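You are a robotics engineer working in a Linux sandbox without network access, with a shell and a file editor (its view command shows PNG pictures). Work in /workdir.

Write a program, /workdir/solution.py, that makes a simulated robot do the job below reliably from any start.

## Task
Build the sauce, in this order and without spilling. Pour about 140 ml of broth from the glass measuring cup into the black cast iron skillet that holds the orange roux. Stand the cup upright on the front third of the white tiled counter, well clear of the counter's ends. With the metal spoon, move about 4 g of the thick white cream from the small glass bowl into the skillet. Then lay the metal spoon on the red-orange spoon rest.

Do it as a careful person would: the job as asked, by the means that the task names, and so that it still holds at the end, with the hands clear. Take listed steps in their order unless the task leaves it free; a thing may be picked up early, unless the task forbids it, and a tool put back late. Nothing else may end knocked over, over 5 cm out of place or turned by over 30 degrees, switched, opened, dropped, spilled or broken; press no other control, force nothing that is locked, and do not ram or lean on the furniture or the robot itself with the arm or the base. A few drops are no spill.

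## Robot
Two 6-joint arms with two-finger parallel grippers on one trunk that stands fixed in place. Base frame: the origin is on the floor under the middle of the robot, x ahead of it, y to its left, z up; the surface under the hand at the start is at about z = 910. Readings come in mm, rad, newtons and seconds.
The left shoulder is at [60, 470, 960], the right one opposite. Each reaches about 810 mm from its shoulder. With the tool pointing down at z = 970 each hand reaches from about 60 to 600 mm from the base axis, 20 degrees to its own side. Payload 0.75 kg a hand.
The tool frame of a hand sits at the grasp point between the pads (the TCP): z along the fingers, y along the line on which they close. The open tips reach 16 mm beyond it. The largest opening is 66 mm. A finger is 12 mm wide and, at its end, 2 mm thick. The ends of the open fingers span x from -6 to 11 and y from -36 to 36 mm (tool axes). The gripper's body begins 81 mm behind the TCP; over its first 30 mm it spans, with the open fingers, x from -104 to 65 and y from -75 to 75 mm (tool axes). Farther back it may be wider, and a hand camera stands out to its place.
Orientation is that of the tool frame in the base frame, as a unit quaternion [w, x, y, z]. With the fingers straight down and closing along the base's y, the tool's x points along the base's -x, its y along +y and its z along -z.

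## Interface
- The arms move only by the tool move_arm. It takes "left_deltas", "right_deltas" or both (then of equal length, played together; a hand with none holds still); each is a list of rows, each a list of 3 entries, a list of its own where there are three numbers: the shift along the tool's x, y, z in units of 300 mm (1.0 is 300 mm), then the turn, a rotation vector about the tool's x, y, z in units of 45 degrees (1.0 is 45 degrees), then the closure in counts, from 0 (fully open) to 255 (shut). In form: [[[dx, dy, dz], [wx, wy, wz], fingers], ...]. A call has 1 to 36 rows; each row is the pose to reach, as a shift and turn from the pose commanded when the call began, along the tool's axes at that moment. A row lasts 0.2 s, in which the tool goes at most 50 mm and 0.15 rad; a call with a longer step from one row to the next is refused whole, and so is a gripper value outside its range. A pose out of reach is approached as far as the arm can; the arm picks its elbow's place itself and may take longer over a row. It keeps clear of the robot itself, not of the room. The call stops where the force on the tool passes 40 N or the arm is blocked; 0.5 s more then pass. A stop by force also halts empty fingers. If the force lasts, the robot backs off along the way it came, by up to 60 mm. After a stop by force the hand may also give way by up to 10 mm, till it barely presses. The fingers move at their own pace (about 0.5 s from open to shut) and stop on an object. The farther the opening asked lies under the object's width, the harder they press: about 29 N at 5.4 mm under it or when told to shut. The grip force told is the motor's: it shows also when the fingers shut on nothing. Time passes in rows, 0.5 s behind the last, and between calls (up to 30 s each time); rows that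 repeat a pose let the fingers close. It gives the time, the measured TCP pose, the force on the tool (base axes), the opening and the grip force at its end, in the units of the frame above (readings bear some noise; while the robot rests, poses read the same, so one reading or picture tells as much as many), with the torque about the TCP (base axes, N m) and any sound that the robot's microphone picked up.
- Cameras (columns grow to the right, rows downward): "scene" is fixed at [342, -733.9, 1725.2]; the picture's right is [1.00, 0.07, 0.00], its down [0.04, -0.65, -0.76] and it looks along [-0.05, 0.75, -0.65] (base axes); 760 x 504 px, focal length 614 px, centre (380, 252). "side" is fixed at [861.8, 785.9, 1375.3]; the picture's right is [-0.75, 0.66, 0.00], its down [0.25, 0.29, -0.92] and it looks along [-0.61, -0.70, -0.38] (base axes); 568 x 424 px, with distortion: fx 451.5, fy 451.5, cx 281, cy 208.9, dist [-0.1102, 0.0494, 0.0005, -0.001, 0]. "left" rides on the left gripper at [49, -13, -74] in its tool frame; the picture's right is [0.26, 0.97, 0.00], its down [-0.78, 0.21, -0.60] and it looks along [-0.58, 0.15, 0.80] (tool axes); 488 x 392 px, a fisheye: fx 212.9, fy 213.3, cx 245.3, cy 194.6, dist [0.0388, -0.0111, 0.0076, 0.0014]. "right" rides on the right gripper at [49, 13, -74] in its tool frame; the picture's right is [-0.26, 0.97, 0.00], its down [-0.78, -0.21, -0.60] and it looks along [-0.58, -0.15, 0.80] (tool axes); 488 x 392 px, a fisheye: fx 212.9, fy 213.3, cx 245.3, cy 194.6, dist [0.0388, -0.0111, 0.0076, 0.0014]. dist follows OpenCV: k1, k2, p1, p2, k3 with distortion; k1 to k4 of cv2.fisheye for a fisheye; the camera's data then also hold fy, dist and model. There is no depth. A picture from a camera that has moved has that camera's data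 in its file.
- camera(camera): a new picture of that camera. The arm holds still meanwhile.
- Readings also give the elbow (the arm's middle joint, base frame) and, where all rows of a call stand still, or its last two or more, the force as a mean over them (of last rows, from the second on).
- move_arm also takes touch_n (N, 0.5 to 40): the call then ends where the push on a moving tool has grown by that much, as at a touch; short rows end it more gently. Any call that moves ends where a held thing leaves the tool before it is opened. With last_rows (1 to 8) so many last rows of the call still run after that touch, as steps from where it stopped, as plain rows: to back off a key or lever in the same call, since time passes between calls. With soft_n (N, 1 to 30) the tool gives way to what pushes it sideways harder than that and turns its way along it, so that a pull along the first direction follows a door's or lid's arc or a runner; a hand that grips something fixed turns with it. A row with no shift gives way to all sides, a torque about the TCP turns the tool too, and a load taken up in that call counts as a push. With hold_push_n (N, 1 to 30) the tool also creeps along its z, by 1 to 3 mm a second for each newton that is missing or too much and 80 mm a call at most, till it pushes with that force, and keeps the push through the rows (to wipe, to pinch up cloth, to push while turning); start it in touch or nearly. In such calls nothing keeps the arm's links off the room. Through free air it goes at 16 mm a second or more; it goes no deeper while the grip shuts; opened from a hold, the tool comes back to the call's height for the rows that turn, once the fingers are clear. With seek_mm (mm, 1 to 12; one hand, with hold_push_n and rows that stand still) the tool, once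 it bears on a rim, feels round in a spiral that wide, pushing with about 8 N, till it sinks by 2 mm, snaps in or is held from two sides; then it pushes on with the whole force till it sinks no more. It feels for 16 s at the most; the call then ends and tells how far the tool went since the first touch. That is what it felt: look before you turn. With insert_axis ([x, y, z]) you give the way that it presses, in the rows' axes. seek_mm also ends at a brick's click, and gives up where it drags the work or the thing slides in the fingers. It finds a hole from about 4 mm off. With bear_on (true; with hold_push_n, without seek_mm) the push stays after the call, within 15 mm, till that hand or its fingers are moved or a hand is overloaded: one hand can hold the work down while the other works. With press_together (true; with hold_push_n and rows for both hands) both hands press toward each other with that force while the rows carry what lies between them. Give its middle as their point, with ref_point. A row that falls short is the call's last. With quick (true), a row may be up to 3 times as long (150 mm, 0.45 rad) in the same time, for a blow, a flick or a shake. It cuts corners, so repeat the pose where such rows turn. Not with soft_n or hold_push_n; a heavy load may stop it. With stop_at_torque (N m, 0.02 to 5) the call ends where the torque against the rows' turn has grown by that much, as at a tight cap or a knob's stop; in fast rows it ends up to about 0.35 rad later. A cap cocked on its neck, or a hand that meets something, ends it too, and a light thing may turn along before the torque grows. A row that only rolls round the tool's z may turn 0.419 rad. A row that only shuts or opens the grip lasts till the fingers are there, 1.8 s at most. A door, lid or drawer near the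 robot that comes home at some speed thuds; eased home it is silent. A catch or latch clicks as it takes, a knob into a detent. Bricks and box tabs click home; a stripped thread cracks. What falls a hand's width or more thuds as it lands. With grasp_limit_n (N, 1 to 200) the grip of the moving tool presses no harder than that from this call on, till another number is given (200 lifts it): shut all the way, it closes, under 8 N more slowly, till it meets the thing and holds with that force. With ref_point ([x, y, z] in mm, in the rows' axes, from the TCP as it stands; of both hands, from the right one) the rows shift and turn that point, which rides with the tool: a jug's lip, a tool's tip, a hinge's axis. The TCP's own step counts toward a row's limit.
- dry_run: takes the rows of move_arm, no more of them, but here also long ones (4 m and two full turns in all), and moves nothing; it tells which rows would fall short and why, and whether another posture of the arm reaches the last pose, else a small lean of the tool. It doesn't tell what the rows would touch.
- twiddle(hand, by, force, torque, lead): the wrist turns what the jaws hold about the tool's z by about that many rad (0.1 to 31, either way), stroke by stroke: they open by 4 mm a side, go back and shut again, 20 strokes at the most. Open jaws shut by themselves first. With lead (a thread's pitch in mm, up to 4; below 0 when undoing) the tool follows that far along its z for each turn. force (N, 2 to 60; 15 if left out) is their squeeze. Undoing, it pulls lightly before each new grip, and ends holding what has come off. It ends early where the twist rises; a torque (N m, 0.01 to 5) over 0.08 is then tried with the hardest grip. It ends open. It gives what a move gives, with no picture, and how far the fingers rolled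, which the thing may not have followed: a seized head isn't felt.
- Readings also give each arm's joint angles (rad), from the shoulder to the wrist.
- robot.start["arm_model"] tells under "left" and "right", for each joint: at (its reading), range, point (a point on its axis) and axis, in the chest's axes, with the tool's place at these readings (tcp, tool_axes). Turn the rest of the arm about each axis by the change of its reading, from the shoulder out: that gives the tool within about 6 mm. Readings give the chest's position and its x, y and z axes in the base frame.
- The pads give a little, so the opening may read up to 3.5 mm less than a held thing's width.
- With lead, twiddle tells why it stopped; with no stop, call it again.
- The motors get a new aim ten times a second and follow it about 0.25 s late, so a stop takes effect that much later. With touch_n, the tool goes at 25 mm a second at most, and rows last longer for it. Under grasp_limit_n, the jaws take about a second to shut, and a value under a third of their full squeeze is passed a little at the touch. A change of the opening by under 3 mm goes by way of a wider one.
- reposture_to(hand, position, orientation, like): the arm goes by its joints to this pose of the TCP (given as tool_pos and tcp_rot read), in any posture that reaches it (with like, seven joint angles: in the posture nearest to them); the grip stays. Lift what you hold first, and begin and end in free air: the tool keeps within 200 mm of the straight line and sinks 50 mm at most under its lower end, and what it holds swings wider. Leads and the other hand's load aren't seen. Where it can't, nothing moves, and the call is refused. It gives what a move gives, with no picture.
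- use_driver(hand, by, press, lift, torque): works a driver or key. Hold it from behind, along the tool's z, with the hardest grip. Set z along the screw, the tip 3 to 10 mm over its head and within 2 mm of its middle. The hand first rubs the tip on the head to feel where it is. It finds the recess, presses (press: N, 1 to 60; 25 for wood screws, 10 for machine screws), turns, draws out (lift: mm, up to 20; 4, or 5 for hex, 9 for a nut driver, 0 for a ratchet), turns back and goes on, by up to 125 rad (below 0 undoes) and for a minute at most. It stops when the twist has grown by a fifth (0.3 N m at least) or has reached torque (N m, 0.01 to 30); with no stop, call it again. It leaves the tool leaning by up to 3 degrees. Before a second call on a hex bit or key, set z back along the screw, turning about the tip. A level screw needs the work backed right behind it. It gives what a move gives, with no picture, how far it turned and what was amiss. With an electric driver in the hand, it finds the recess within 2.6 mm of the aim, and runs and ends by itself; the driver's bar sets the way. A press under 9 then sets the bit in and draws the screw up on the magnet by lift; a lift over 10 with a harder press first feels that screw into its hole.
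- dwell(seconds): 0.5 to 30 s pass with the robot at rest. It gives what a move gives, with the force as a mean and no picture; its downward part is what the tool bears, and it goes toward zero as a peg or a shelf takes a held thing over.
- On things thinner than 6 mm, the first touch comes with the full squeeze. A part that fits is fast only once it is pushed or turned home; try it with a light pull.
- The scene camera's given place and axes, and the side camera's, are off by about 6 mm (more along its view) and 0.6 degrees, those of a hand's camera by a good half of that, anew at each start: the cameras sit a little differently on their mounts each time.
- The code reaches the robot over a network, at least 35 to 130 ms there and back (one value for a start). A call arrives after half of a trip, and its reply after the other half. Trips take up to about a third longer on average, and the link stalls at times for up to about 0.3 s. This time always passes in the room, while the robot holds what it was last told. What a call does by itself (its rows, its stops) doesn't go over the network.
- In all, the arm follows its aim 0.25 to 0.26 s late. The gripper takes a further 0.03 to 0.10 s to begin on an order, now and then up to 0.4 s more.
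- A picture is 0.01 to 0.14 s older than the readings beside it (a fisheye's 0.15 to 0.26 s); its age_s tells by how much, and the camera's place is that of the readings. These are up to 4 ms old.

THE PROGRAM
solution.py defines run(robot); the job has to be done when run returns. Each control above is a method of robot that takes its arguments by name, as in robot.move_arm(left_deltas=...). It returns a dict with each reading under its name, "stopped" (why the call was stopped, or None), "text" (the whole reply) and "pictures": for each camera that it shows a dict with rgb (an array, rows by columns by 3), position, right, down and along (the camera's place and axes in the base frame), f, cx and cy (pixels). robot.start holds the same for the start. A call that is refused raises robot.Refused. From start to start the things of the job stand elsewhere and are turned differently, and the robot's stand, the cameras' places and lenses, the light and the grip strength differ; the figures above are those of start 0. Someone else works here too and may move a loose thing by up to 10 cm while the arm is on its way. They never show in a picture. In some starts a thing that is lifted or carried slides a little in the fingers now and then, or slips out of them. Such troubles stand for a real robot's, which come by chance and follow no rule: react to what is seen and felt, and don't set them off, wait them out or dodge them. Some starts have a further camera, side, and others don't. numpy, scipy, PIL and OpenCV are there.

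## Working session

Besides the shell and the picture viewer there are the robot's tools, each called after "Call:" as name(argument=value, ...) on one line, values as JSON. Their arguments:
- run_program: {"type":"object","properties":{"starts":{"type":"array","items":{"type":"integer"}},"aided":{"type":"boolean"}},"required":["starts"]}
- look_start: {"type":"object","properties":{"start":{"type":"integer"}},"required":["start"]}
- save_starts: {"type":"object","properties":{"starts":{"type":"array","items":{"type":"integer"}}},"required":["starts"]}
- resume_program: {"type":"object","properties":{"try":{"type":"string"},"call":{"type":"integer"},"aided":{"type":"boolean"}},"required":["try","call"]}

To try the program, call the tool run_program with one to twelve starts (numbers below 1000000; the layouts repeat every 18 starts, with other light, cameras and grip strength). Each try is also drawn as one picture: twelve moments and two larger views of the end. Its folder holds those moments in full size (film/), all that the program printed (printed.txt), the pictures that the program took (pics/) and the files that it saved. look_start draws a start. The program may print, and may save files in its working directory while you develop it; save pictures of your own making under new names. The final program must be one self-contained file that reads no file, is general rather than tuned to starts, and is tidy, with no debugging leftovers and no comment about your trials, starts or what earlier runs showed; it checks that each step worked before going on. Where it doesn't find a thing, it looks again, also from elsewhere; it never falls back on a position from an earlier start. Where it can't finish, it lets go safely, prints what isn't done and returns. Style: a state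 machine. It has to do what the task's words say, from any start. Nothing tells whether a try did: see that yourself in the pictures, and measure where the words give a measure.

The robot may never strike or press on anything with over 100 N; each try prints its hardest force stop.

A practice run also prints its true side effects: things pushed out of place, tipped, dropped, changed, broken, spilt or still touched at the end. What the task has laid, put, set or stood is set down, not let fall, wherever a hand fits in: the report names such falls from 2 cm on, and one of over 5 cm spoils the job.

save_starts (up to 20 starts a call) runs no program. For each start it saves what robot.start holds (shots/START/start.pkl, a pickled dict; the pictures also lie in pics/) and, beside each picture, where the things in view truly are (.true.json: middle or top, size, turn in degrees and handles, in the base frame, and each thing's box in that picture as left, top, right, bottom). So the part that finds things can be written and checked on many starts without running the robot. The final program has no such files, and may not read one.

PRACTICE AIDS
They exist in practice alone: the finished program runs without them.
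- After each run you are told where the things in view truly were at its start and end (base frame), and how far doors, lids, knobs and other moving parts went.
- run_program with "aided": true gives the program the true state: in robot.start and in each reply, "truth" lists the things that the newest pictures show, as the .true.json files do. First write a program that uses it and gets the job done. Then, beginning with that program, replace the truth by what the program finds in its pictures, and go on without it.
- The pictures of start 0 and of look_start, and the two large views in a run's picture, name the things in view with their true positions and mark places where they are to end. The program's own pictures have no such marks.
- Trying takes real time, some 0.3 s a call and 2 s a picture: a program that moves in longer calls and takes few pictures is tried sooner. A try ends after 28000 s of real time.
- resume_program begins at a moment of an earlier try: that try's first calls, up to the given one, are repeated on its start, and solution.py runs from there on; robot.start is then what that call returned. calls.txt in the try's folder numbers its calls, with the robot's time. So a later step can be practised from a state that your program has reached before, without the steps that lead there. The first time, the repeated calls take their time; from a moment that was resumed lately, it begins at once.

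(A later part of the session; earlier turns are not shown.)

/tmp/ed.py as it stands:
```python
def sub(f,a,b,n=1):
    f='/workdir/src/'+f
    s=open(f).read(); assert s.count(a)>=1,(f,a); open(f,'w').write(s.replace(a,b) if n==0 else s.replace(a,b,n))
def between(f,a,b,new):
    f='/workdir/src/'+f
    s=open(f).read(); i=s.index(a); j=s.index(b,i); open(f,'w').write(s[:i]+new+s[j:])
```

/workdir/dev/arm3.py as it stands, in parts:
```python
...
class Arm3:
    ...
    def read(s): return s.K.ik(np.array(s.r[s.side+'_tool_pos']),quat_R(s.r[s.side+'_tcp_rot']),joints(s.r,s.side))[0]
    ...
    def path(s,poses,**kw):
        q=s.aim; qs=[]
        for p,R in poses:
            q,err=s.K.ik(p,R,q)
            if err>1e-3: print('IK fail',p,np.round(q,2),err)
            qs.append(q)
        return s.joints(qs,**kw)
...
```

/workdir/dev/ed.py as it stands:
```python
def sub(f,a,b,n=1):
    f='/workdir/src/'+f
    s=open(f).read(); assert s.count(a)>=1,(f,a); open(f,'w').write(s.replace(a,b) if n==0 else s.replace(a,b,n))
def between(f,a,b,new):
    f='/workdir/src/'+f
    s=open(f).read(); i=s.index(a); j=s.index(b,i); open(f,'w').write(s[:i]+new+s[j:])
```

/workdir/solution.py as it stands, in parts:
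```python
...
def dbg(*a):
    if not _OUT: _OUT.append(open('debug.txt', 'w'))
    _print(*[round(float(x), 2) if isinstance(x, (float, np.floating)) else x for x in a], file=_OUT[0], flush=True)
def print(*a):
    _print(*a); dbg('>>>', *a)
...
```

```bash
cd /workdir; cat src/c_fit.py src/e_find.py
```

```text
# ---------------------------------------------------------------- fitting outlines

def brightness(view):
    return view.rgb.max(-1) / 255


def warmth(view):
    """Near 1 for broth, roux and the spoon rest; near 0 for white, grey and black."""
    red, blue = view.rgb[..., 0], view.rgb[..., 2]
    return (red - blue) / (red + 40)


def glow(view):
    """High for what is both bright and orange."""
    return (view.rgb[..., 0] - view.rgb[..., 2]) / 255


def yellowness(view):
    """Near 1 for broth and roux, near 0 for the spoon rest and for white."""
    green, blue = view.rgb[..., 1], view.rgb[..., 2]
    return np.clip((green - blue) / (green + 40) - 0.2, 0, 1) * 1.6


def redness(view):
    """Near 1 for the spoon rest, near 0 for broth and for white."""
    red, green = view.rgb[..., 0], view.rgb[..., 1]
    return np.clip((red - green) / (red + 40) - 0.15, 0, 1) * 2


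def circle(radius, z, count=72, span=(0, 360)):
    """Points of a level circle, anticlockwise from above."""
    angles = np.radians(np.linspace(*span, count))
    return np.column_stack([radius * np.cos(angles), radius * np.sin(angles), np.full(count, float(z))])


def polyline(corners, spacing):
    corners = np.asarray(corners, float)
    way = np.r_[0, np.cumsum(np.linalg.norm(np.diff(corners, axis=0), axis=1))]
    at = np.linspace(0, way[-1], int(way[-1] / spacing) + 2)
    return np.column_stack([np.interp(at, way, corners[:, k]) for k in range(3)])


def mirrored(profile, spacing):
    """The outline, anticlockwise from above, given by rows of x, half width and height."""
    half = np.array(profile, float)
    return polyline(np.vstack([half * [1, -1, 1], half[::-1]]), spacing)


def edge_field(image, seen, sign, contrast):
    """The slope of an image as a complex number of size up to 1, with its angle doubled if it has no sign."""
    slope = (cv2.Sobel(image, -1, 1, 0) + 1j * cv2.Sobel(image, -1, 0, 1)) * seen / (4 * contrast)
    slope = slope / np.sqrt(np.abs(slope) ** 2 + 1)
    slope = slope * sign if sign else slope ** 2
    return [cv2.GaussianBlur(part, (0, 0), 0.7) for part in (slope.real, slope.imag)]


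class Edge:
    """A curve that should lie on an edge of an image.

    curve(values) gives its points, anticlockwise as the camera sees them. Outwards the image
    rises (sign 1), falls (-1) or does either (0). shown(values) tells which points nothing hides.
    """

    def __init__(self, view, image, curve, sign, contrast, shown=None):
        self.view, self.curve, self.sign, self.contrast, self.shown = view, curve, sign, contrast, shown
        self.image = cv2.GaussianBlur(np.asarray(image, np.float32), (0, 0), 0.7)
        self.clear = view.clear.astype(np.float32)

    def pixels(self, values):
        pixels = self.view.project(self.curve(values))
        return (pixels[1:] + pixels[:-1]) / 2

    def normals(self, values):
        return unit(np.diff(self.view.project(self.curve(values)), axis=0))[:, ::-1] * [-1, 1]

    def unhidden(self, values):
        shown = np.ones(len(self.curve(values)), bool) if self.shown is None else self.shown(values)
        return shown[1:] & shown[:-1]

    def agreement(self, values, changes):
        """How much edge runs along the curve, for each of many small changes of the values."""
        pixels, normals = self.pixels(values), self.normals(values) @ [1, 1j]
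        slope = np.array([self.pixels(values + step) - pixels for step in np.eye(len(values)) * 1e-3]) / 1e-3
        trials = pixels + np.tensordot(changes, slope, 1)
        normals = normals ** (1 if self.sign else 2) * self.unhidden(values)
        real, imaginary = edge_field(self.image, self.clear, self.sign, self.contrast)
        return sample(real, trials) @ normals.real + sample(imaginary, trials) @ normals.imag

    def search(self, values, reach):
        """For each point: its outward normal, the edge's pixel, whether it is in view, and its weight."""
        offsets = np.arange(-reach - 1.5, reach + 1.6, 0.5)
        middles, normals = self.pixels(values), self.normals(values)
        lines = middles[:, None] + normals[:, None] * offsets[:, None]
        clear, profile = sample(self.clear, lines) > 0.5, sample(self.image, lines)
        visible = clear[:, np.abs(offsets) <= 3].all(1) & self.unhidden(values)
        rise = (profile[:, 4:] - profile[:, :-4]) * clear[:, 2:-2]
        rise, offsets = np.abs(rise) if self.sign == 0 else self.sign * rise, offsets[2:-2]
        before, at, after = rise[:, :-2], rise[:, 1:-1], rise[:, 2:]
        merit = (at >= before) * (at > after) * np.sqrt(np.maximum(at, 0)) / (1 + (offsets[1:-1] / reach) ** 2)
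        pick = np.arange(len(merit)), merit.argmax(1)
        finer = (after - before)[pick] / (4 * np.maximum((2 * at - before - after)[pick], 1e-6))
        found = middles + normals * (offsets[1:-1][pick[1]] + np.clip(finer, -0.25, 0.25))[:, None]
        weight = np.clip(at[pick] / self.contrast - 0.5, 0, 1) * (merit[pick] > 0) * visible
        return normals, found, visible, weight


class Fit:
    """Moves a model's values, which are expected within their spread, until its curves lie on their edges.

    support tells for each edge what share of its points in view found it, and seen what share is in view.
    """

    def __init__(self, edges, expected, spread, tries=5, reaches=(4, 3, 2, 2)):
        self.edges, self.expected, self.spread = edges, np.array(expected, float), np.array(spread, float)
        draws = np.random.default_rng(0).normal(size=(6000, len(spread)))
        merits = sum(edge.agreement(self.expected, draws * self.spread) for edge in edges)
        starts = self.expected + self.spread * draws[np.argsort(-merits)[:tries]]
        self.values = max((self.descend(start, reaches) for start in [self.expected, *starts]), key=self.merit)
        tallies = [self.tally(edge, self.values) for edge in edges]
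        self.support = [float(hits.sum() / max(visible.sum(), 1)) for hits, visible in tallies]
        self.seen = [float(visible.mean()) for _, visible in tallies]

    @staticmethod
    def tally(edge, values):
        normals, found, visible, weight = edge.search(values, 2)
        return weight * np.exp(-((edge.pixels(values) - found) * normals).sum(1) ** 4 / 2), visible

    def merit(self, values):
        hits = sum(self.tally(edge, values)[0].sum() for edge in self.edges)
        return hits - 0.5 * (((values - self.expected) / self.spread) ** 2).sum()

    def descend(self, values, reaches):
        for reach in reaches:
            searches = [edge.search(values, reach) for edge in self.edges]
            normals, found, _, weights = (np.concatenate(part) for part in zip(*searches))

            def misses(at):
                return ((np.concatenate([edge.pixels(at) for edge in self.edges]) - found) * normals).sum(1)

            miss = misses(values)
            slope = np.column_stack([misses(values + 0.01 * step) - miss for step in np.diag(self.spread)]) / 0.01
            shift = np.zeros(len(values))
            for width in (1.0, 0.6, 0.4, 0.3):
                weight = weights / (1 + ((miss + slope @ shift) / (width * reach)) ** 2) ** 2 / (0.5 * reach) ** 2
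                shift = -np.linalg.solve((slope.T * weight) @ slope + np.eye(len(values)),
                                         slope.T @ (weight * miss) + (values - self.expected) / self.spread)
            values = values + shift * self.spread
        return values


# ---------------------------------------------------------------- finding things on the counter

SURE = 0.5
CUP_SETBACK = 132.0


class Outline(NamedTuple):
    """A closed curve of a thing, how it shows (see Edge), and by how much its height may be off."""
    points: np.ndarray
    image: Callable
    sign: int
    contrast: float
    slack: float = 0.0


class Sighting(NamedTuple):
    sureness: float
    pose: Pose
    support: float


def standing(place, yaw=0.0):
    return Pose([place[0], place[1], COUNTER_Z], attitude(yaw))


def clearance(points, drums):
    """How far some points keep from upright drums, each given by its foot, radius and height."""
    return min(np.maximum(np.hypot(*(points - foot)[:, :2].T) - radius, (points - foot)[:, 2] - height).min()
               for foot, radius, height in drums)


def top_view(view, image, xs, ys, z):
    """An image as it lies on a level plane, with rows along y, and where the camera sees that plane well."""
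    x, y = np.meshgrid(xs, ys)
    points = np.dstack([x, y, np.full(x.shape, z)])
    pixels, rays = view.project(points), unit(view.pose.pos - points)
    return sample(image, pixels), (sample(view.clear, pixels) > 0.99) & (rays[..., 2] > 0.55)


class Shape:
    """A thing on the counter, known by its outlines; it may be turned, and may have rocked so far about its x."""

    CELL = 2.0

    def __init__(self, name, outlines, turns=False, rocks=0.0):
        self.name, self.outlines, self.turns, self.rocks = name, outlines, turns, rocks
        self.top = max(outline.points[:, 2].max() for outline in outlines) * UP
        self.radius = max(np.linalg.norm(outline.points[:, :2], axis=1).max() for outline in outlines)

    def match(self, view, middle, reach, yaws):
        """The pose near a point at which the outlines run along the most edges."""
        rim = int(self.radius / self.CELL) + 2
        cells = np.arange(-int(reach / self.CELL) - rim, int(reach / self.CELL) + rim + 1) * self.CELL
        layers = []
        for outline in self.outlines:
            image = cv2.GaussianBlur(outline.image(view), (0, 0), 0.7)
            flat, seen = top_view(view, image, middle[0] + cells, middle[1] + cells,
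                                  middle[2] + outline.points[:, 2].mean())
            seen = cv2.erode(seen.astype(np.float32), np.ones((3, 3)))
            layers.append(edge_field(flat, seen, outline.sign, outline.contrast) + [seen])
        best = -1.0, None
        for yaw in yaws:
            along = shown = 0
            for outline, layer in zip(self.outlines, layers):
                points = outline.points[:, :2] @ [1, 1j] * np.exp(1j * np.radians(yaw)) / self.CELL
                normals = np.exp(1j * np.angle(-1j * np.diff(points)) * (1 if outline.sign else 2))
                spots = np.round((points[1:] + points[:-1]) / 2) + rim * (1 + 1j)
                kernels = np.zeros((2 * rim + 1, 2 * rim + 1, 3), np.float32)
                np.add.at(kernels, (spots.imag.astype(int), spots.real.astype(int)),
                          np.column_stack([normals.real, normals.imag, np.abs(normals)]) / len(spots))
                sums = [cv2.matchTemplate(layer[k], kernels[..., k], cv2.TM_CCORR) for k in range(3)]
                along, shown = along + sums[0] + sums[1], shown + sums[2]
            scores = along / (0.6 * shown + 0.4 * len(layers))
            row, column = np.unravel_index(scores.argmax(), scores.shape)
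            if scores[row, column] > best[0]:
                best = scores[row, column], Pose(middle + [cells[rim + column], cells[rim + row], 0], attitude(yaw))
        return best[1]

    def fit(self, view, guess, enough=0.6):
        """How sure it is that the thing stands near a guess, if that much of it is in view, and its pose."""
        def pose_of(values):
            return Pose(guess.pos + values[:3], attitude(guess.yaw + values[3]))

        def edge(outline):
            def curve(values):
                rocked = Pose.about(self.top, attitude(0, 0, values[5] * self.rocks))
                return (pose_of(values) @ rocked)(outline.points + values[4] * outline.slack * UP)

            return Edge(view, outline.image(view), curve, outline.sign, outline.contrast)

        spread = [2.5, 2.5, 2, 1.5 if self.turns else 0.01, 1, 1]
        fit = Fit([edge(each) for each in self.outlines], np.zeros(6), spread)
        sureness = np.prod(fit.support) ** (1 / len(fit.support)) * min(1, np.mean(fit.seen) / enough)
        return Sighting(float(sureness), pose_of(fit.values), float(np.mean(fit.support)))

    def sight(self, view, guess=None, enough=0.6):
        """The thing as one view shows it: near the guess if it is still there, else anywhere."""
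        near = Sighting(0.0, None, 0.0) if guess is None else self.fit(view, guess, enough)
        if near.sureness > 0.7:
            return near
        yaws = range(0, 360, 4) if self.turns else [0]
        found = self.fit(view, self.match(view, standing(view.pose.pos).pos, 260, yaws))
        return found if found.sureness >= 1.2 * near.sureness else near


def bare_counter(views, xs, ys):
    """Where any of the views shows plain white counter, with rows along y."""
    bare = np.zeros((len(ys), len(xs)), bool)
    for view in views:
        light, seen = top_view(view, cv2.medianBlur(brightness(view), 5), xs, ys, COUNTER_Z)
        if seen.any():
            warm = top_view(view, cv2.medianBlur(warmth(view), 5), xs, ys, COUNTER_Z)[0]
            bare |= seen & (light > 0.6 * np.percentile(light[seen], 85)) & (warm < 0.3)
    return bare


def place_for_cup(views, cup, pan):
    """The free spot nearest to the cup that is in the counter's front third and far from its ends."""
    cell = 4.0
    xs, ys = np.arange(100, 600, cell), cup.pos[1] + np.arange(-400, 400, cell)
    x, y = np.meshgrid(xs, ys)
    bare = bare_counter(views, xs, ys) | (np.hypot(x - cup.pos[0], y - cup.pos[1]) < 85)
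    share = bare.mean(0)
    edge = int(np.argmax(share[4:] - share[:-4])) + 2
    middle = min(edge + int(CUP_SETBACK / cell), len(xs) - 1)
    room = cv2.distanceTransform(bare.astype(np.uint8), cv2.DIST_L2, 5)[:, middle] * cell
    run = np.r_[ys[bare[:, edge + 5:middle].mean(1) > 0.7], pan.pos[1]]
    fits = (room > 70) & (ys > run.min() + 170) & (ys < run.max() - 170)
    if not fits.any():
        raise Trouble("no free spot is seen on the front of the counter")
    return np.array([xs[middle], min(ys[fits], key=lambda at: abs(at - cup.pos[1])), COUNTER_Z])
```

```bash
cd /workdir; cat src/d_cup.py src/f_spoon.py
```

```text
# ---------------------------------------------------------------- the skillet, the cup and its broth
# The cup's frame stands on the middle of its foot, with x toward the spout. The fingers pinch the
# handle's bar, and the cup's wall leans on their tips.

CUP_RIM = (47.8, 96.8)
CUP_BEAD = (46.5, 92.5, 2.3)
CUP_LIP = np.array([56.0, 0.0, 96.0])
CUP_BRIM = (46.0, 96.5)
CUP_BAR = np.array([-65.0, 0.0, 68.0])
CUP_TAPER = 0.108
HELD_SURE = 0.4
CUP_BODY = np.vstack([circle(52, 97, 24), circle(40, 0, 24), CUP_LIP])
CUP_SPOUT = [(41.4, 23.9, 96.8), (46.5, 17, 96.8), (53, 9.3, 96.5), (57, 4, 96), (58, 0, 96)]
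CUP_HANDLE = [(-52, 6, 82), (-69, 6, 76), (-72, 3, 72), (-72, 0, 72)]
CUP_GRASP = Pose.placing(FINGERTIP, [-46.2, 0, 40], tool_axes(0, 56, 180))
CUP_FROM_ABOVE = Shape("measuring cup", [
    Outline(circle(*CUP_RIM, 60, (30, 330)), brightness, 1, 0.08),
    Outline(mirrored(CUP_SPOUT, 3), brightness, 1, 0.08),
    Outline(mirrored(CUP_HANDLE, 3)[::-1], brightness, 1, 0.05)], turns=True)


class HeldCup(NamedTuple):
    merit: float
    support: float
    hold: Pose
    level: float


def pan_shape(broth):
    """The skillet with so much broth on its roux."""
    return Shape("skillet", [Outline(circle(105.3 + broth / 70, 13.8 + broth / 45), glow, -1, 0.08, 1.0),
                             Outline(circle(127, 51), brightness, 1, 0.08)])


def cup_radius(level):
    return 33.5 + CUP_TAPER * level


def cup_volume(level):
    return np.pi * (cup_radius(level) ** 3 - cup_radius(8) ** 3) / (3000 * CUP_TAPER)


def cup_level(volume):
    return ((volume * 3000 * CUP_TAPER / np.pi + cup_radius(8) ** 3) ** (1 / 3) - cup_radius(0)) / CUP_TAPER


def level_kept(tilt):
    """The level at which the broth stops running when the cup is tipped toward its spout."""
    return CUP_BRIM[1] - CUP_BRIM[0] * np.tan(np.radians(tilt))


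def tilt_keeping(level):
    return float(np.degrees(np.arctan2(CUP_BRIM[1] - level, CUP_BRIM[0])))


def cup_shape(level):
    return Shape("measuring cup", [Outline(circle(cup_radius(level), level), yellowness, -1, 0.15, 4.0),
                                   Outline(circle(*CUP_RIM), brightness, 1, 0.08)])


def broth_edge(view, state):
    """The edge of the broth, as far as it is seen through the cup's mouth.

    state(values) gives the cup's pose, the level, and the two slopes of the sloshing surface.
    """
    def ring(values):
        cup, level, slosh = state(values)
        spokes, up = circle(1, 0, 90), np.r_[slosh, 1] @ cup.rot
        drop = spokes @ up / up[2]
        radius = cup_radius(level) / (1 + CUP_TAPER * drop)
        return cup(spokes * radius[:, None] + np.outer(level - radius * drop, UP))

    def shown(values):
        back = state(values)[0].inverse()
        points, eye = back(ring(values)), back(view.pose.pos)
        mouth = points + (eye - points) * ((CUP_RIM[1] - points[:, 2]) / (eye[2] - points[:, 2]))[:, None]
        return np.linalg.norm(mouth[:, :2], axis=1) < 43

    return Edge(view, warmth(view), ring, -1, 0.1, shown)


def bead_edge(view, state):
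    """The inner outline of the rim's near side, which is dark against the broth."""
    middle = circle(*CUP_BEAD[:2], 50, (115, 245))
    along = np.cross(UP, middle)

    def outline(values):
        cup = state(values)[0]
        return cup(middle + CUP_BEAD[2] * unit(np.cross(cup.inverse()(view.pose.pos) - middle, along)))

    return Edge(view, brightness(view), outline, -1, 0.1)


def measure_standing_cup(view, guess, level):
    """The cup's pose and the broth's level, from a view straight above it."""
    def state(values):
        return guess.shifted(values[:3]), values[3], [0, 0]

    rim = Edge(view, brightness(view), lambda values: state(values)[0](circle(*CUP_RIM)), 1, 0.08)
    fit = Fit([rim, broth_edge(view, state)], [0, 0, 0, level], [3, 3, 2, 8])
    if min(fit.support) < SURE or min(fit.seen) < 0.6:
        raise Trouble("the cup does not stand under the camera")
    middle = state(fit.values)[0].pos
    sighting = CUP_FROM_ABOVE.fit(view, CUP_FROM_ABOVE.match(view, middle, 2, range(0, 360, 2)))
    if sighting.sureness < SURE:
        raise Trouble("the cup's spout and handle are not seen")
    return Pose(middle, sighting.pose.rot), float(fit.values[3])


def measure_held_cup(view, hold, level, level_spread, pivot, spread):
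    """The cup's pose in the hand and the broth's level, if the cup may have slid so far and turned about a pivot."""
    def held(values):
        return hold @ Pose.about(pivot, attitude(*values[3:6]), values[:3])

    def state(values):
        return view.tool @ held(values), values[6], values[7:]

    fit = Fit([broth_edge(view, state), bead_edge(view, state)], [0, 0, 0, 0, 0, 0, level, 0, 0],
              [*spread, level_spread, 0.015, 0.015])
    return HeldCup(fit.merit(fit.values), float(np.sqrt(np.prod(fit.support))), held(fit.values), float(fit.values[6]))


def track_held_cup(view, hold, level, level_spread):
    """The held cup as a view shows it; a far slide is believed only if it fits clearly better than a small one."""
    near = measure_held_cup(view, hold, level, level_spread, CUP_BAR, [0.5, 0.3, 0.6, 1.2, 0.7, 0.3])
    far = measure_held_cup(view, hold, level, level_spread, [-50, 0, 50], [1.5, 0.5, 4, 2, 7, 0.5])
    return far if far.merit > near.merit + 6 and far.support > HELD_SURE else near


# ---------------------------------------------------------------- the spoon, its rest and the cream
# The spoon's frame lies on the counter under its middle, with x toward the tip; the rest's x points to its head.

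SPOON_HANDLE = [(30, 2.9, 16), (16, 2.6, 17.5), (0, 2.8, 15.5), (-40, 4.4, 10), (-70, 5.3, 5.5), (-88, 5.2, 3),
                (-93, 4, 2), (-94.5, 0, 2)]
SPOON_HEAD = [(x, half, 14.5) for x, half in [
    (33.5, 0), (35.4, 6.9), (40.2, 12.9), (46, 16.4), (53, 18.9), (60, 19.8), (68, 19.2), (76, 17.1), (84, 13.5),
    (90, 9.3), (93.5, 4.7), (94.5, 0)]]
REST_RIM = [(x, half, 12) for x, half in [
    (-115, 0), (-113, 9), (-107, 17), (-98, 21.5), (-90, 22), (-40, 23), (-15, 24), (0, 27), (15, 33), (30, 40.5),
    (45, 46), (65, 49), (82, 46.5), (97, 38), (108, 25), (114, 10), (115, 0)]]
SPOON_TIP = np.array([94.5, 0.0, 14.5])
SPOON_DISH = np.array([62.0, 0.0, 4.0])
SPOON_PINCH = np.array([16.0, 0.0, 17.5])
SPOON_GRASP = Pose.placing(FINGERTIP, [16, 0, 5.5], tool_axes(180, 115))
SPOON_PULLS = [Pose.placing(FINGERTIP, [x, 0, z + 0.12 * abs(roll)], attitude(0, pitch, roll) @ SPOON_GRASP.rot)
               for roll in (0, 15, -15, 30, -30) for x, z in ((16, 7.5), (-22, 5.5), (-45, 4.3)) for pitch in (0, 20)]
SPOON_SLIDE = ([1.2, 0.5, 0.8, 0.7, 1.5, 2], [3, 1, 2, 2, 7, 8])
REST_DRUMS = [(65, 50), (10, 32), (-25, 25), (-60, 25), (-92, 25)]
CREAM_Z = 29.7
DIP_DEPTH = 10.7
GRAMS_PER_MM = 2.0

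SPOON = Shape("spoon", [Outline(mirrored(SPOON_HANDLE, 5), brightness, 0, 0.06),
                        Outline(mirrored(SPOON_HEAD, 3), brightness, 0, 0.06)], turns=True, rocks=10.0)
SPOON_BODY = np.vstack([outline.points for outline in SPOON.outlines])
SPOON_ON_RED = Shape("spoon's head", [Outline(mirrored(SPOON_HEAD, 3) - SPOON_DISH, redness, 1, 0.15, 2.0)], turns=True)
REST = Shape("spoon rest", [Outline(mirrored(REST_RIM, 6), redness, -1, 0.15)], turns=True)
BOWL = Shape("bowl of cream", [Outline(circle(46.8, CREAM_Z), brightness, -1, 0.02),
                               Outline(circle(56.8, 43.2), brightness, 1, 0.03)])


def measure_held_spoon(view, hold, spread):
    """The spoon's pose in the hand, and how well the view bears it out."""
    def held(values):
        return hold @ Pose.about(SPOON_PINCH, attitude(*values[3:]), values[:3])

    curves = [mirrored(SPOON_HEAD, 2), polyline(SPOON_HANDLE[:2], 2), polyline(SPOON_HANDLE[:2], 2) * [1, -1, 1]]
    edges = [Edge(view, brightness(view), lambda values, curve=curve: (view.tool @ held(values))(curve), 0, 0.05)
             for curve in curves]
    fit = Fit(edges, np.zeros(6), spread)
    return held(fit.values), fit.support[0] * min(1, fit.seen[0] / 0.5)


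def cream_on_spoon(view, hold):
    """The mass of the drop of cream in the spoon's head, from its outline; in the dish it is thicker than at the tip."""
    spoon = view.tool @ hold

    def outline(values):
        x, y, width, stretch = values
        return spoon(circle(width, 0, 48) * [stretch, 1, 1] + [x, y, 11])

    edge = Edge(view, brightness(view), outline, -1, 0.06)
    fits = [Fit([edge], [70, 0, width, 1.22], [5, 1.5, 1.5, 0.13], tries=2) for width in (7, 9.5, 12, 14.5)]
    fit = max(fits, key=lambda each: each.support[0])
    if fit.support[0] < 0.57:
        return 0.0
    x, _, width, stretch = np.abs(fit.values)
    return float(4.1 * (np.pi * stretch * width ** 2 / np.interp(x, [67, 72], [480, 540])) ** 1.8)
```

```bash
cd /workdir; cat > build.sh <<'EOF'
#!/bin/sh
cd /workdir/src
if [ $# -eq 0 ]; then
  cat a_base.py c_fit.py e_find.py b_arm.py d_cup.py f_spoon.py g_job.py | grep -v '^ *dbg(' > ../solution.py
else
  cat a_base.py c_fit.py e_find.py b_arm.py d_cup.py f_spoon.py g_job.py "$@" > ../solution.py
fi
EOF
./build.sh; python -c "import ast;ast.parse(open('solution.py').read())"; wc solution.py; awk 'length>120' solution.py; python -m pyflakes solution.py 2>&1 | head; grep -n "dbg" solution.py; cp -r src src_v3
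```

```text
 1528  8178 71521 solution.py
    """The mass of the drop of cream in the spoon's head, from its outline; in the dish it is thicker than at the tip."""
python3.13: No module named pyflakes
```

```bash
cd /workdir; python - <<'EOF'
import sys; sys.path.insert(0,'dev')
from ed import sub
sub('f_spoon.py','"""The mass of the drop of cream in the spoon\'s head, from its outline; in the dish it is thicker than at the tip."""','"""The mass of the drop of cream on the spoon, from its outline; in the dish it is thicker than at the tip."""')
EOF
./build.sh; awk 'length>120' solution.py; python - <<'EOF'
import ast,re
src=open('/workdir/solution.py').read()
t=ast.parse(src)
names=set()
for n in ast.walk(t):
    if isinstance(n,(ast.FunctionDef,ast.ClassDef)): names.add(n.name)
for n in t.body:
    if isinstance(n,ast.Assign):
        for x in ast.walk(n.targets[0]):
            if isinstance(x,ast.Name): names.add(x.id)
for n in sorted(names):
    c=len(re.findall(r'\b'+n+r'\b',src))
    if c<2: print('unused',n)
EOF
```

```text
unused __call__
unused __matmul__
unused wrap
```

Call:
run_program(starts=[200,201,202,203,204,205])

```text
start 200: the program ran to its end; ended at 199 s after 124 calls; force stops 0; side effects: none; picture: runs/045_start200/film.png
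truly, at the start (base frame, mm): measuring cup middle [370.0, -160.0, 959.0], turned -135.0 degrees; cast iron skillet middle [315.0, 15.0, 935.0], turned -135.0 degrees; front counter top [350.0, -70.0, 910.0], turned -90.0 degrees; spoon middle [340.0, 390.0, 919.0], turned -90.0 degrees; prep bowl middle [380.0, 260.0, 932.0], turned -90.0 degrees; spoon rest middle [423.0, 471.0, 917.0], turned -1.0 degrees; roasted chilli middle [543.0, -496.0, 938.0], turned 50.0 degrees; roasted chilli middle [546.0, -391.0, 938.0], turned -52.0 degrees; roasted chilli middle [609.0, -525.0, 938.0], turned 125.0 degrees; roasted chilli middle [616.0, -411.0, 939.0], turned -110.0 degrees; wooden board middle [615.0, -515.0, 919.0], turned -89.0 degrees; shrimp piece middle [670.0, 345.0, 936.0], turned 179.0 degrees; shrimp piece middle [674.0, 292.0, 935.0], turned -102.0 degrees; sausage half slice middle [656.0, 412.0, 935.0], turned -178.0 degrees; shrimp piece middle [678.0, 328.0, 935.0], turned 176.0 degrees; shrimp piece middle [686.0, 293.0, 945.0], turned -121.0 degrees
truly, at the end (base frame, mm): measuring cup middle [345.0, -164.0, 959.0], turned -121.0 degrees; cast iron skillet middle [315.0, 15.0, 935.0], turned -135.0 degrees; front counter top [350.0, -70.0, 910.0], turned -90.0 degrees; spoon middle [425.0, 465.0, 926.0], turned 90.0 degrees; prep bowl middle [380.0, 260.0, 932.0], turned -90.0 degrees; spoon rest middle [423.0, 471.0, 917.0], turned -1.0 degrees; roasted chilli middle [543.0, -496.0, 938.0], turned 50.0 degrees; roasted chilli middle [546.0, -391.0, 938.0], turned -52.0 degrees; roasted chilli middle [609.0, -525.0, 938.0], turned 125.0 degrees; roasted chilli middle [616.0, -411.0, 939.0], turned -110.0 degrees; wooden board middle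 [615.0, -515.0, 919.0], turned -89.0 degrees; top drawer middle [455.0, 480.0, 780.0], slid to 0.0 (shut 0.0, open 475.0); sausage slice middle [645.0, 477.0, 935.0], turned -23.0 degrees; sausage half slice middle [661.0, 456.0, 934.0], turned 100.0 degrees; sausage half slice middle [656.0, 412.0, 935.0], turned -178.0 degrees
truly, parts that move: top drawer slides from 0 (shut) to 475 (open) mm: 0 at the start, 0 to 0 on the way, 0 at the end; cooker dial turns from 0 (shut) to 120 (open) degrees: 0 at the start, 0 to 0 on the way, 0 at the end; second drawer slides from 0 (shut) to 475 (open) mm: 0 at the start, 0 to 0 on the way, 0 at the end
143 ml of broth are poured, and the cup stands upright.
4.0 g of cream are in the skillet.
The sauce is built.

start 201: the program ran to its end; ended at 358 s after 211 calls; force stops 0; side effects: none; picture: runs/045_start201/film.png
truly, at the start (base frame, mm): measuring cup middle [420.0, -260.0, 959.0], turned -135.0 degrees; cast iron skillet middle [365.0, -85.0, 935.0], turned -135.0 degrees; front counter top [400.0, -170.0, 910.0], turned -90.0 degrees; spoon middle [447.0, 331.0, 919.0], turned -166.0 degrees; prep bowl middle [430.0, 160.0, 932.0], turned -90.0 degrees; spoon rest middle [410.0, 435.0, 917.0], turned -90.0 degrees; roasted chilli middle [596.0, -491.0, 938.0], turned -52.0 degrees; roasted chilli middle [593.0, -596.0, 938.0], turned 50.0 degrees; roasted chilli middle [666.0, -511.0, 939.0], turned -110.0 degrees; roasted chilli middle [659.0, -625.0, 938.0], turned 125.0 degrees
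truly, at the end (base frame, mm): measuring cup middle [389.0, -258.0, 959.0], turned -135.0 degrees; cast iron skillet middle [365.0, -85.0, 935.0], turned -135.0 degrees; front counter top [400.0, -170.0, 910.0], turned -90.0 degrees; spoon middle [405.0, 435.0, 926.0], turned 3.0 degrees; prep bowl middle [430.0, 160.0, 932.0], turned -90.0 degrees; spoon rest middle [410.0, 435.0, 917.0], turned -90.0 degrees; roasted chilli middle [596.0, -491.0, 938.0], turned -52.0 degrees; roasted chilli middle [593.0, -596.0, 938.0], turned 50.0 degrees; stove oven dial middle [312.0, 735.0, 833.0], turned to 0.0 degrees (shut 0.0, open 260.0)
truly, parts that move: top drawer slides from 0 (shut) to 475 (open) mm: 0 at the start, 0 to 0 on the way, 0 at the end; stove oven dial turns from 0 (shut) to 260 (open) degrees: 0 at the start, 0 to 0 on the way, 0 at the end; cooker dial turns from 0 (shut) to 120 (open) degrees: 0 at the start, 0 to 0 on the way, 0 at the end
145 ml of broth are poured, and the cup stands upright.
scoop: the spoon does not take up the right amount of cream
3.9 g of cream are in the skillet.
The sauce is built.

start 202: the program ran to its end; ended at 200 s after 122 calls; force stops 0; side effects: none; picture: runs/045_start202/film.png
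truly, at the start (base frame, mm): measuring cup middle [370.0, -210.0, 959.0], turned -135.0 degrees; cast iron skillet middle [315.0, -35.0, 935.0], turned -135.0 degrees; front counter top [350.0, -120.0, 910.0], turned -90.0 degrees; spoon middle [297.0, 334.0, 919.0], turned 4.0 degrees; prep bowl middle [380.0, 210.0, 932.0], turned -90.0 degrees; spoon rest middle [385.0, 520.0, 917.0], turned 137.0 degrees; roasted chilli middle [546.0, -441.0, 938.0], turned -52.0 degrees; roasted chilli middle [543.0, -546.0, 938.0], turned 50.0 degrees; roasted chilli middle [616.0, -461.0, 939.0], turned -110.0 degrees; roasted chilli middle [609.0, -575.0, 938.0], turned 125.0 degrees; wooden board middle [615.0, -565.0, 919.0], turned -89.0 degrees; roasted chilli middle [684.0, -439.0, 936.0], turned -78.0 degrees; roasted chilli middle [678.0, -562.0, 937.0], turned 68.0 degrees
truly, at the end (base frame, mm): measuring cup middle [349.0, -212.0, 959.0], turned -125.0 degrees; cast iron skillet middle [315.0, -35.0, 935.0], turned -135.0 degrees; front counter top [350.0, -120.0, 910.0], turned -90.0 degrees; spoon middle [387.0, 523.0, 923.0], turned -132.0 degrees; prep bowl middle [380.0, 210.0, 932.0], turned -90.0 degrees; spoon rest middle [385.0, 520.0, 917.0], turned 137.0 degrees; roasted chilli middle [546.0, -441.0, 938.0], turned -52.0 degrees; roasted chilli middle [543.0, -546.0, 938.0], turned 50.0 degrees; roasted chilli middle [616.0, -461.0, 939.0], turned -110.0 degrees; roasted chilli middle [609.0, -575.0, 938.0], turned 125.0 degrees; top drawer middle [455.0, 430.0, 780.0], slid to 0.0 (shut 0.0, open 475.0); wooden board middle [615.0, -565.0, 919.0], turned -89.0 degrees; sausage slice middle [645.0, 427.0, 935.0], turned -23.0 degrees
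truly, parts that move: top drawer slides from 0 (shut) to 475 (open) mm: 0 at the start, 0 to 0 on the way, 0 at the end; cooker dial turns from 0 (shut) to 120 (open) degrees: 0 at the start, 0 to 0 on the way, 0 at the end; second drawer slides from 0 (shut) to 475 (open) mm: 0 at the start, 0 to 0 on the way, 0 at the end; stove oven dial turns from 0 (shut) to 260 (open) degrees: 0 at the start, 0 to 0 on the way, 0 at the end
146 ml of broth are poured, and the cup stands upright.
4.4 g of cream are in the skillet.
The sauce is built.

start 203: the program ran to its end; ended at 213 s after 129 calls; force stops 0; side effects: none; picture: runs/045_start203/film.png
truly, at the start (base frame, mm): measuring cup middle [370.0, -310.0, 959.0], turned -135.0 degrees; cast iron skillet middle [315.0, -135.0, 935.0], turned -135.0 degrees; front counter top [350.0, -220.0, 910.0], turned -90.0 degrees; spoon middle [346.0, 224.0, 919.0], turned 4.0 degrees; prep bowl middle [380.0, 110.0, 932.0], turned -90.0 degrees; spoon rest middle [308.0, 370.0, 917.0], turned 82.0 degrees; roasted chilli middle [546.0, -541.0, 938.0], turned -52.0 degrees; roasted chilli middle [543.0, -646.0, 938.0], turned 50.0 degrees; roasted chilli middle [616.0, -561.0, 939.0], turned -110.0 degrees; roasted chilli middle [609.0, -675.0, 938.0], turned 125.0 degrees; cooker dial middle [668.0, -324.0, 977.0], turned to 0.0 degrees (shut 0.0, open 120.0); wooden board middle [615.0, -665.0, 919.0], turned -89.0 degrees; roasted chilli middle [684.0, -539.0, 936.0], turned -78.0 degrees
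truly, at the end (base frame, mm): measuring cup middle [338.0, -305.0, 959.0], turned -136.0 degrees; cast iron skillet middle [315.0, -135.0, 935.0], turned -135.0 degrees; front counter top [350.0, -220.0, 910.0], turned -90.0 degrees; spoon middle [314.0, 368.0, 926.0], turned 172.0 degrees; prep bowl middle [380.0, 110.0, 932.0], turned -90.0 degrees; spoon rest middle [308.0, 370.0, 917.0], turned 82.0 degrees; roasted chilli middle [546.0, -541.0, 938.0], turned -52.0 degrees; stove oven dial middle [262.0, 685.0, 833.0], turned to 0.0 degrees (shut 0.0, open 260.0); roasted chilli middle [543.0, -646.0, 938.0], turned 50.0 degrees; burner grate middle [430.0, 765.0, 909.0], turned -90.0 degrees; roasted chilli middle [616.0, -561.0, 939.0], turned -110.0 degrees; top drawer middle [455.0, 330.0, 780.0], slid to 0.0 (shut 0.0, open 475.0); sausage slice middle [645.0, 327.0, 935.0], turned -23.0 degrees
truly, parts that move: cooker dial turns from 0 (shut) to 120 (open) degrees: 0 at the start, 0 to 0 on the way, 0 at the end; top drawer slides from 0 (shut) to 475 (open) mm: 0 at the start, 0 to 0 on the way, 0 at the end; stove oven dial turns from 0 (shut) to 260 (open) degrees: 0 at the start, 0 to 0 on the way, 0 at the end; second drawer slides from 0 (shut) to 475 (open) mm: 0 at the start, 0 to 0 on the way, 0 at the end
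141 ml of broth are poured, and the cup stands upright.
4.6 g of cream are in the skillet.
The sauce is built.

start 204: the program ran to its end; ended at 242 s after 171 calls; force stops 10, the hardest at 50 N; side effects: broth cup tipped; spilled 189 ml or g; broth cup is still touched; something was spilt; picture: runs/045_start204/film.png
truly, at the start (base frame, mm): measuring cup middle [370.0, -260.0, 959.0], turned -135.0 degrees; cast iron skillet middle [315.0, -85.0, 935.0], turned -135.0 degrees; front counter top [350.0, -170.0, 910.0], turned -90.0 degrees; spoon middle [395.0, 320.0, 919.0], turned -15.0 degrees; prep bowl middle [380.0, 160.0, 932.0], turned -90.0 degrees; spoon rest middle [360.0, 435.0, 917.0], turned -90.0 degrees; roasted chilli middle [546.0, -491.0, 938.0], turned -52.0 degrees; roasted chilli middle [543.0, -596.0, 938.0], turned 50.0 degrees; roasted chilli middle [616.0, -511.0, 939.0], turned -110.0 degrees; roasted chilli middle [609.0, -625.0, 938.0], turned 125.0 degrees; wooden board middle [615.0, -615.0, 919.0], turned -89.0 degrees; roasted chilli middle [684.0, -489.0, 936.0], turned -78.0 degrees
truly, at the end (base frame, mm): measuring cup middle [342.0, -271.0, 978.0], turned -132.0 degrees; cast iron skillet middle [315.0, -85.0, 935.0], turned -135.0 degrees; spoon middle [395.0, 320.0, 919.0], turned -15.0 degrees; prep bowl middle [380.0, 160.0, 932.0], turned -90.0 degrees; spoon rest middle [360.0, 435.0, 917.0], turned -90.0 degrees; roasted chilli middle [546.0, -491.0, 938.0], turned -52.0 degrees; cooker dial middle [668.0, -274.0, 977.0], turned to 0.0 degrees (shut 0.0, open 120.0); roasted chilli middle [616.0, -511.0, 939.0], turned -110.0 degrees; roasted chilli middle [543.0,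 -596.0, 938.0], turned 50.0 degrees; roasted chilli middle [684.0, -489.0, 936.0], turned -78.0 degrees; top drawer middle [455.0, 380.0, 780.0], slid to 0.0 (shut 0.0, open 475.0); sausage slice middle [645.0, 377.0, 935.0], turned -23.0 degrees; roasted chilli middle [609.0, -625.0, 938.0], turned 125.0 degrees; wooden board middle [615.0, -615.0, 919.0], turned -89.0 degrees
truly, parts that move: top drawer slides from 0 (shut) to 475 (open) mm: 0 at the start, 0 to 0 on the way, 0 at the end; cooker dial turns from 0 (shut) to 120 (open) degrees: 0 at the start, 0 to 0 on the way, 0 at the end
ed in row 3 (right hand): the force on the tool passed its limit at 50 N (the readings are from after the stop); the commanded pose is now the measured one)
while letting go: the right arm was stopped (stopped in row 3 (right hand): the force on the tool passed its limit at 46 N (the readings are from after the stop); the commanded pose is now the measured one)
while letting go: the right arm was stopped (stopped in row 2 (right hand): the force on the tool passed its limit at 46 N (the readings are from after the stop); the commanded pose is now the measured one)
while letting go: the right arm was stopped (stopped in row 2 (right hand): the force on the tool passed its limit at 50 N (the readings are from after the stop); the commanded pose is now the measured one)
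survey: the measuring cup is not seen
survey: the measuring cup is not seen
survey: the measuring cup is not seen
find_cup: looking again on the right has not helped
while letting go: the right arm was stopped (stopped in row 2 (right hand): the force on the tool passed its limit at 50 N (the readings are from after the stop); the commanded pose is now the measured one)
while letting go: the right arm was stopped (stopped in row 2 (right hand): the force on the tool passed its limit at 46 N (the readings are from after the stop); the commanded pose is now the measured one)
while letting go: the right arm was stopped (stopped in row 2 (right hand): the force on the tool passed its limit at 44 N (the readings are from after the stop); the commanded pose is now the measured one)
survey: the measuring cup is not seen
survey: the measuring cup is not seen
survey: the measuring cup is not seen
find_cup: looking again on the right has not helped
while letting go: the right arm was stopped (stopped in row 2 (right hand): the force on the tool passed its limit at 46 N (the readings are from after the stop); the commanded pose is now the measured one)
while letting go: the right arm was stopped (stopped in row 2 (right hand): the force on the tool passed its limit at 48 N (the readings are from after the stop); the commanded pose is now the measured one)
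while letting go: the right arm was stopped (stopped in row 2 (right hand): the force on the tool passed its limit at 45 N (the readings are from after the stop); the commanded pose is now the measured one)
Not done: the broth is not poured; the cup is not stood at the front of the counter; the cream is not in the skillet; the spoon is not on its rest.

start 205: the program ran to its end; ended at 221 s after 131 calls; force stops 0; side effects: none; picture: runs/045_start205/film.png
truly, at the start (base frame, mm): measuring cup middle [370.0, -210.0, 959.0], turned -135.0 degrees; cast iron skillet middle [315.0, -35.0, 935.0], turned -135.0 degrees; front counter top [350.0, -120.0, 910.0], turned -90.0 degrees; spoon middle [365.0, 367.0, 919.0], turned 167.0 degrees; prep bowl middle [380.0, 210.0, 932.0], turned -90.0 degrees; spoon rest middle [360.0, 485.0, 917.0], turned -90.0 degrees; roasted chilli middle [546.0, -441.0, 938.0], turned -52.0 degrees; roasted chilli middle [543.0, -546.0, 938.0], turned 50.0 degrees; roasted chilli middle [616.0, -461.0, 939.0], turned -110.0 degrees; roasted chilli middle [609.0, -575.0, 938.0], turned 125.0 degrees; wooden board middle [615.0, -565.0, 919.0], turned -89.0 degrees; roasted chilli middle [684.0, -439.0, 936.0], turned -78.0 degrees; roasted chilli middle [678.0, -562.0, 937.0], turned 68.0 degrees
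truly, at the end (base frame, mm): measuring cup middle [344.0, -212.0, 959.0], turned -125.0 degrees; cast iron skillet middle [315.0, -35.0, 935.0], turned -135.0 degrees; front counter top [350.0, -120.0, 910.0], turned -90.0 degrees; spoon middle [357.0, 486.0, 923.0], turned -2.0 degrees; prep bowl middle [380.0, 210.0, 932.0], turned -90.0 degrees; spoon rest middle [360.0, 485.0, 917.0], turned -90.0 degrees; roasted chilli middle [546.0, -441.0, 938.0], turned -52.0 degrees; roasted chilli middle [543.0, -546.0, 938.0], turned 50.0 degrees; roasted chilli middle [616.0, -461.0, 939.0], turned -110.0 degrees; roasted chilli middle [609.0, -575.0, 938.0], turned 125.0 degrees; wooden board middle [615.0, -565.0, 919.0], turned -89.0 degrees; sausage slice middle [645.0, 427.0, 935.0], turned -23.0 degrees
truly, parts that move: top drawer slides from 0 (shut) to 475 (open) mm: 0 at the start, 0 to 0 on the way, 0 at the end; cooker dial turns from 0 (shut) to 120 (open) degrees: 0 at the start, 0 to 0 on the way, 0 at the end; stove oven dial turns from 0 (shut) to 260 (open) degrees: 0 at the start, 0 to 0 on the way, 0 at the end
144 ml of broth are poured, and the cup stands upright.
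4.6 g of cream are in the skillet.
The sauce is built.
```

```bash
cd /workdir; cat runs/045_start204/printed.txt | cut -c1-220; cat runs/045_start204/calls.txt | cut -c1-200 | sed -n 1,110p; ls runs/045_start204/pics | head -80
```

```text
stand_cup: the right arm was stopped (stopped in row 3 (right hand): the force on the tool passed its limit at 50 N (the readings are from after the stop); the commanded pose is now the measured one)
while letting go: the right arm was stopped (stopped in row 3 (right hand): the force on the tool passed its limit at 46 N (the readings are from after the stop); the commanded pose is now the measured one)
while letting go: the right arm was stopped (stopped in row 2 (right hand): the force on the tool passed its limit at 46 N (the readings are from after the stop); the commanded pose is now the measured one)
while letting go: the right arm was stopped (stopped in row 2 (right hand): the force on the tool passed its limit at 50 N (the readings are from after the stop); the commanded pose is now the measured one)
survey: the measuring cup is not seen
survey: the measuring cup is not seen
survey: the measuring cup is not seen
find_cup: looking again on the right has not helped
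while letting go: the right arm was stopped (stopped in row 2 (right hand): the force on the tool passed its limit at 50 N (the readings are from after the stop); the commanded pose is now the measured one)
while letting go: the right arm was stopped (stopped in row 2 (right hand): the force on the tool passed its limit at 46 N (the readings are from after the stop); the commanded pose is now the measured one)
while letting go: the right arm was stopped (stopped in row 2 (right hand): the force on the tool passed its limit at 44 N (the readings are from after the stop); the commanded pose is now the measured one)
survey: the measuring cup is not seen
survey: the measuring cup is not seen
survey: the measuring cup is not seen
find_cup: looking again on the right has not helped
while letting go: the right arm was stopped (stopped in row 2 (right hand): the force on the tool passed its limit at 46 N (the readings are from after the stop); the commanded pose is now the measured one)
while letting go: the right arm was stopped (stopped in row 2 (right hand): the force on the tool passed its limit at 48 N (the readings are from after the stop); the commanded pose is now the measured one)
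while letting go: the right arm was stopped (stopped in row 2 (right hand): the force on the tool passed its limit at 45 N (the readings are from after the stop); the commanded pose is now the measured one)
Not done: the broth is not poured; the cup is not stood at the front of the counter; the cream is not in the skillet; the spoon is not on its rest.
1 1.2 s move_arm
2 3.1 s move_arm
3 3.2 s camera
4 5.3 s move_arm
5 5.5 s camera
6 7.3 s move_arm
7 7.4 s camera
8 9.5 s move_arm
9 9.6 s camera
10 12.4 s move_arm
11 12.6 s camera
12 14.8 s move_arm
13 14.9 s camera
14 29.0 s move_arm
15 30.4 s move_arm
16 30.5 s camera
17 32.6 s move_arm
18 32.7 s camera
19 34.5 s move_arm
20 34.7 s camera
21 36.8 s move_arm
22 36.9 s camera
23 39.7 s move_arm
24 39.9 s camera
25 42.1 s move_arm
26 42.2 s camera
27 47.9 s move_arm
28 51.9 s move_arm
29 52.0 s camera
30 52.4 s camera
31 54.4 s move_arm
32 54.5 s camera
33 57.7 s move_arm
34 58.7 s move_arm
35 58.8 s camera
36 60.5 s move_arm
37 60.6 s camera
38 63.6 s move_arm
39 65.4 s move_arm
40 65.5 s camera
41 67.5 s move_arm
42 67.6 s camera
43 69.5 s move_arm
44 71.9 s move_arm
45 72.0 s camera
46 75.0 s move_arm
47 75.1 s camera
48 77.4 s move_arm
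49 79.6 s move_arm
50 81.0 s move_arm
51 81.1 s camera
52 82.8 s move_arm
53 83.6 s move_arm
54 83.7 s camera
55 85.2 s move_arm
56 86.0 s move_arm
57 86.1 s camera
58 89.0 s move_arm
59 91.8 s move_arm
60 94.2 s move_arm
61 95.8 s move_arm
62 95.9 s camera
63 97.1 s move_arm
64 98.4 s move_arm
65 100.0 s move_arm
66 100.1 s camera
67 101.3 s move_arm
68 102.7 s move_arm
69 104.3 s move_arm
70 104.4 s camera
71 105.6 s move_arm
72 106.8 s move_arm
73 108.4 s move_arm
74 108.5 s camera
75 109.6 s move_arm
76 112.6 s move_arm
77 116.2 s move_arm
78 116.4 s camera
79 118.4 s move_arm
80 118.5 s camera
81 120.3 s move_arm
82 120.4 s camera
83 122.4 s move_arm
84 122.5 s camera
85 125.4 s move_arm
86 125.5 s camera
87 127.7 s move_arm
88 127.8 s camera
89 131.6 s move_arm
90 131.7 s camera
91 133.8 s move_arm
92 133.9 s camera
93 135.7 s move_arm
94 135.8 s camera
95 137.8 s move_arm
96 138.0 s camera
97 140.8 s move_arm
98 140.9 s camera
99 143.1 s move_arm
100 143.2 s camera
101 146.9 s move_arm
102 147.0 s camera
103 149.0 s move_arm
104 149.1 s camera
105 151.2 s move_arm
106 151.3 s camera
107 153.3 s move_arm
108 153.4 s camera
109 156.3 s move_arm
110 156.4 s camera
000_left.json
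000_left.png
000_right.json
000_right.png
000_scene.json
000_scene.png
000_side.json
000_side.png
003_left.json
003_left.png
006_left.json
006_left.png
008_left.json
008_left.png
010_left.json
010_left.png
013_left.json
013_left.png
015_left.json
015_left.png
019_right.json
019_right.png
021_right.json
021_right.png
024_right.json
024_right.png
026_right.json
026_right.png
029_right.json
029_right.png
031_right.json
031_right.png
035_right.json
035_right.png
036_left.json
036_left.png
039_right.json
039_right.png
042_right.json
042_right.png
045_right.json
045_right.png
048_right.json
048_right.png
051_right.json
051_right.png
055_left.json
055_left.png
057_right.json
057_right.png
062_right.json
062_right.png
066_right.json
066_right.png
069_right.json
069_right.png
076_right.json
076_right.png
081_right.json
081_right.png
085_right.json
085_right.png
090_right.json
090_right.png
095_right.json
095_right.png
097_right.json
097_right.png
100_right.json
100_right.png
102_right.json
102_right.png
104_right.json
104_right.png
107_right.json
107_right.png
109_right.json
109_right.png
111_right.json
111_right.png
```

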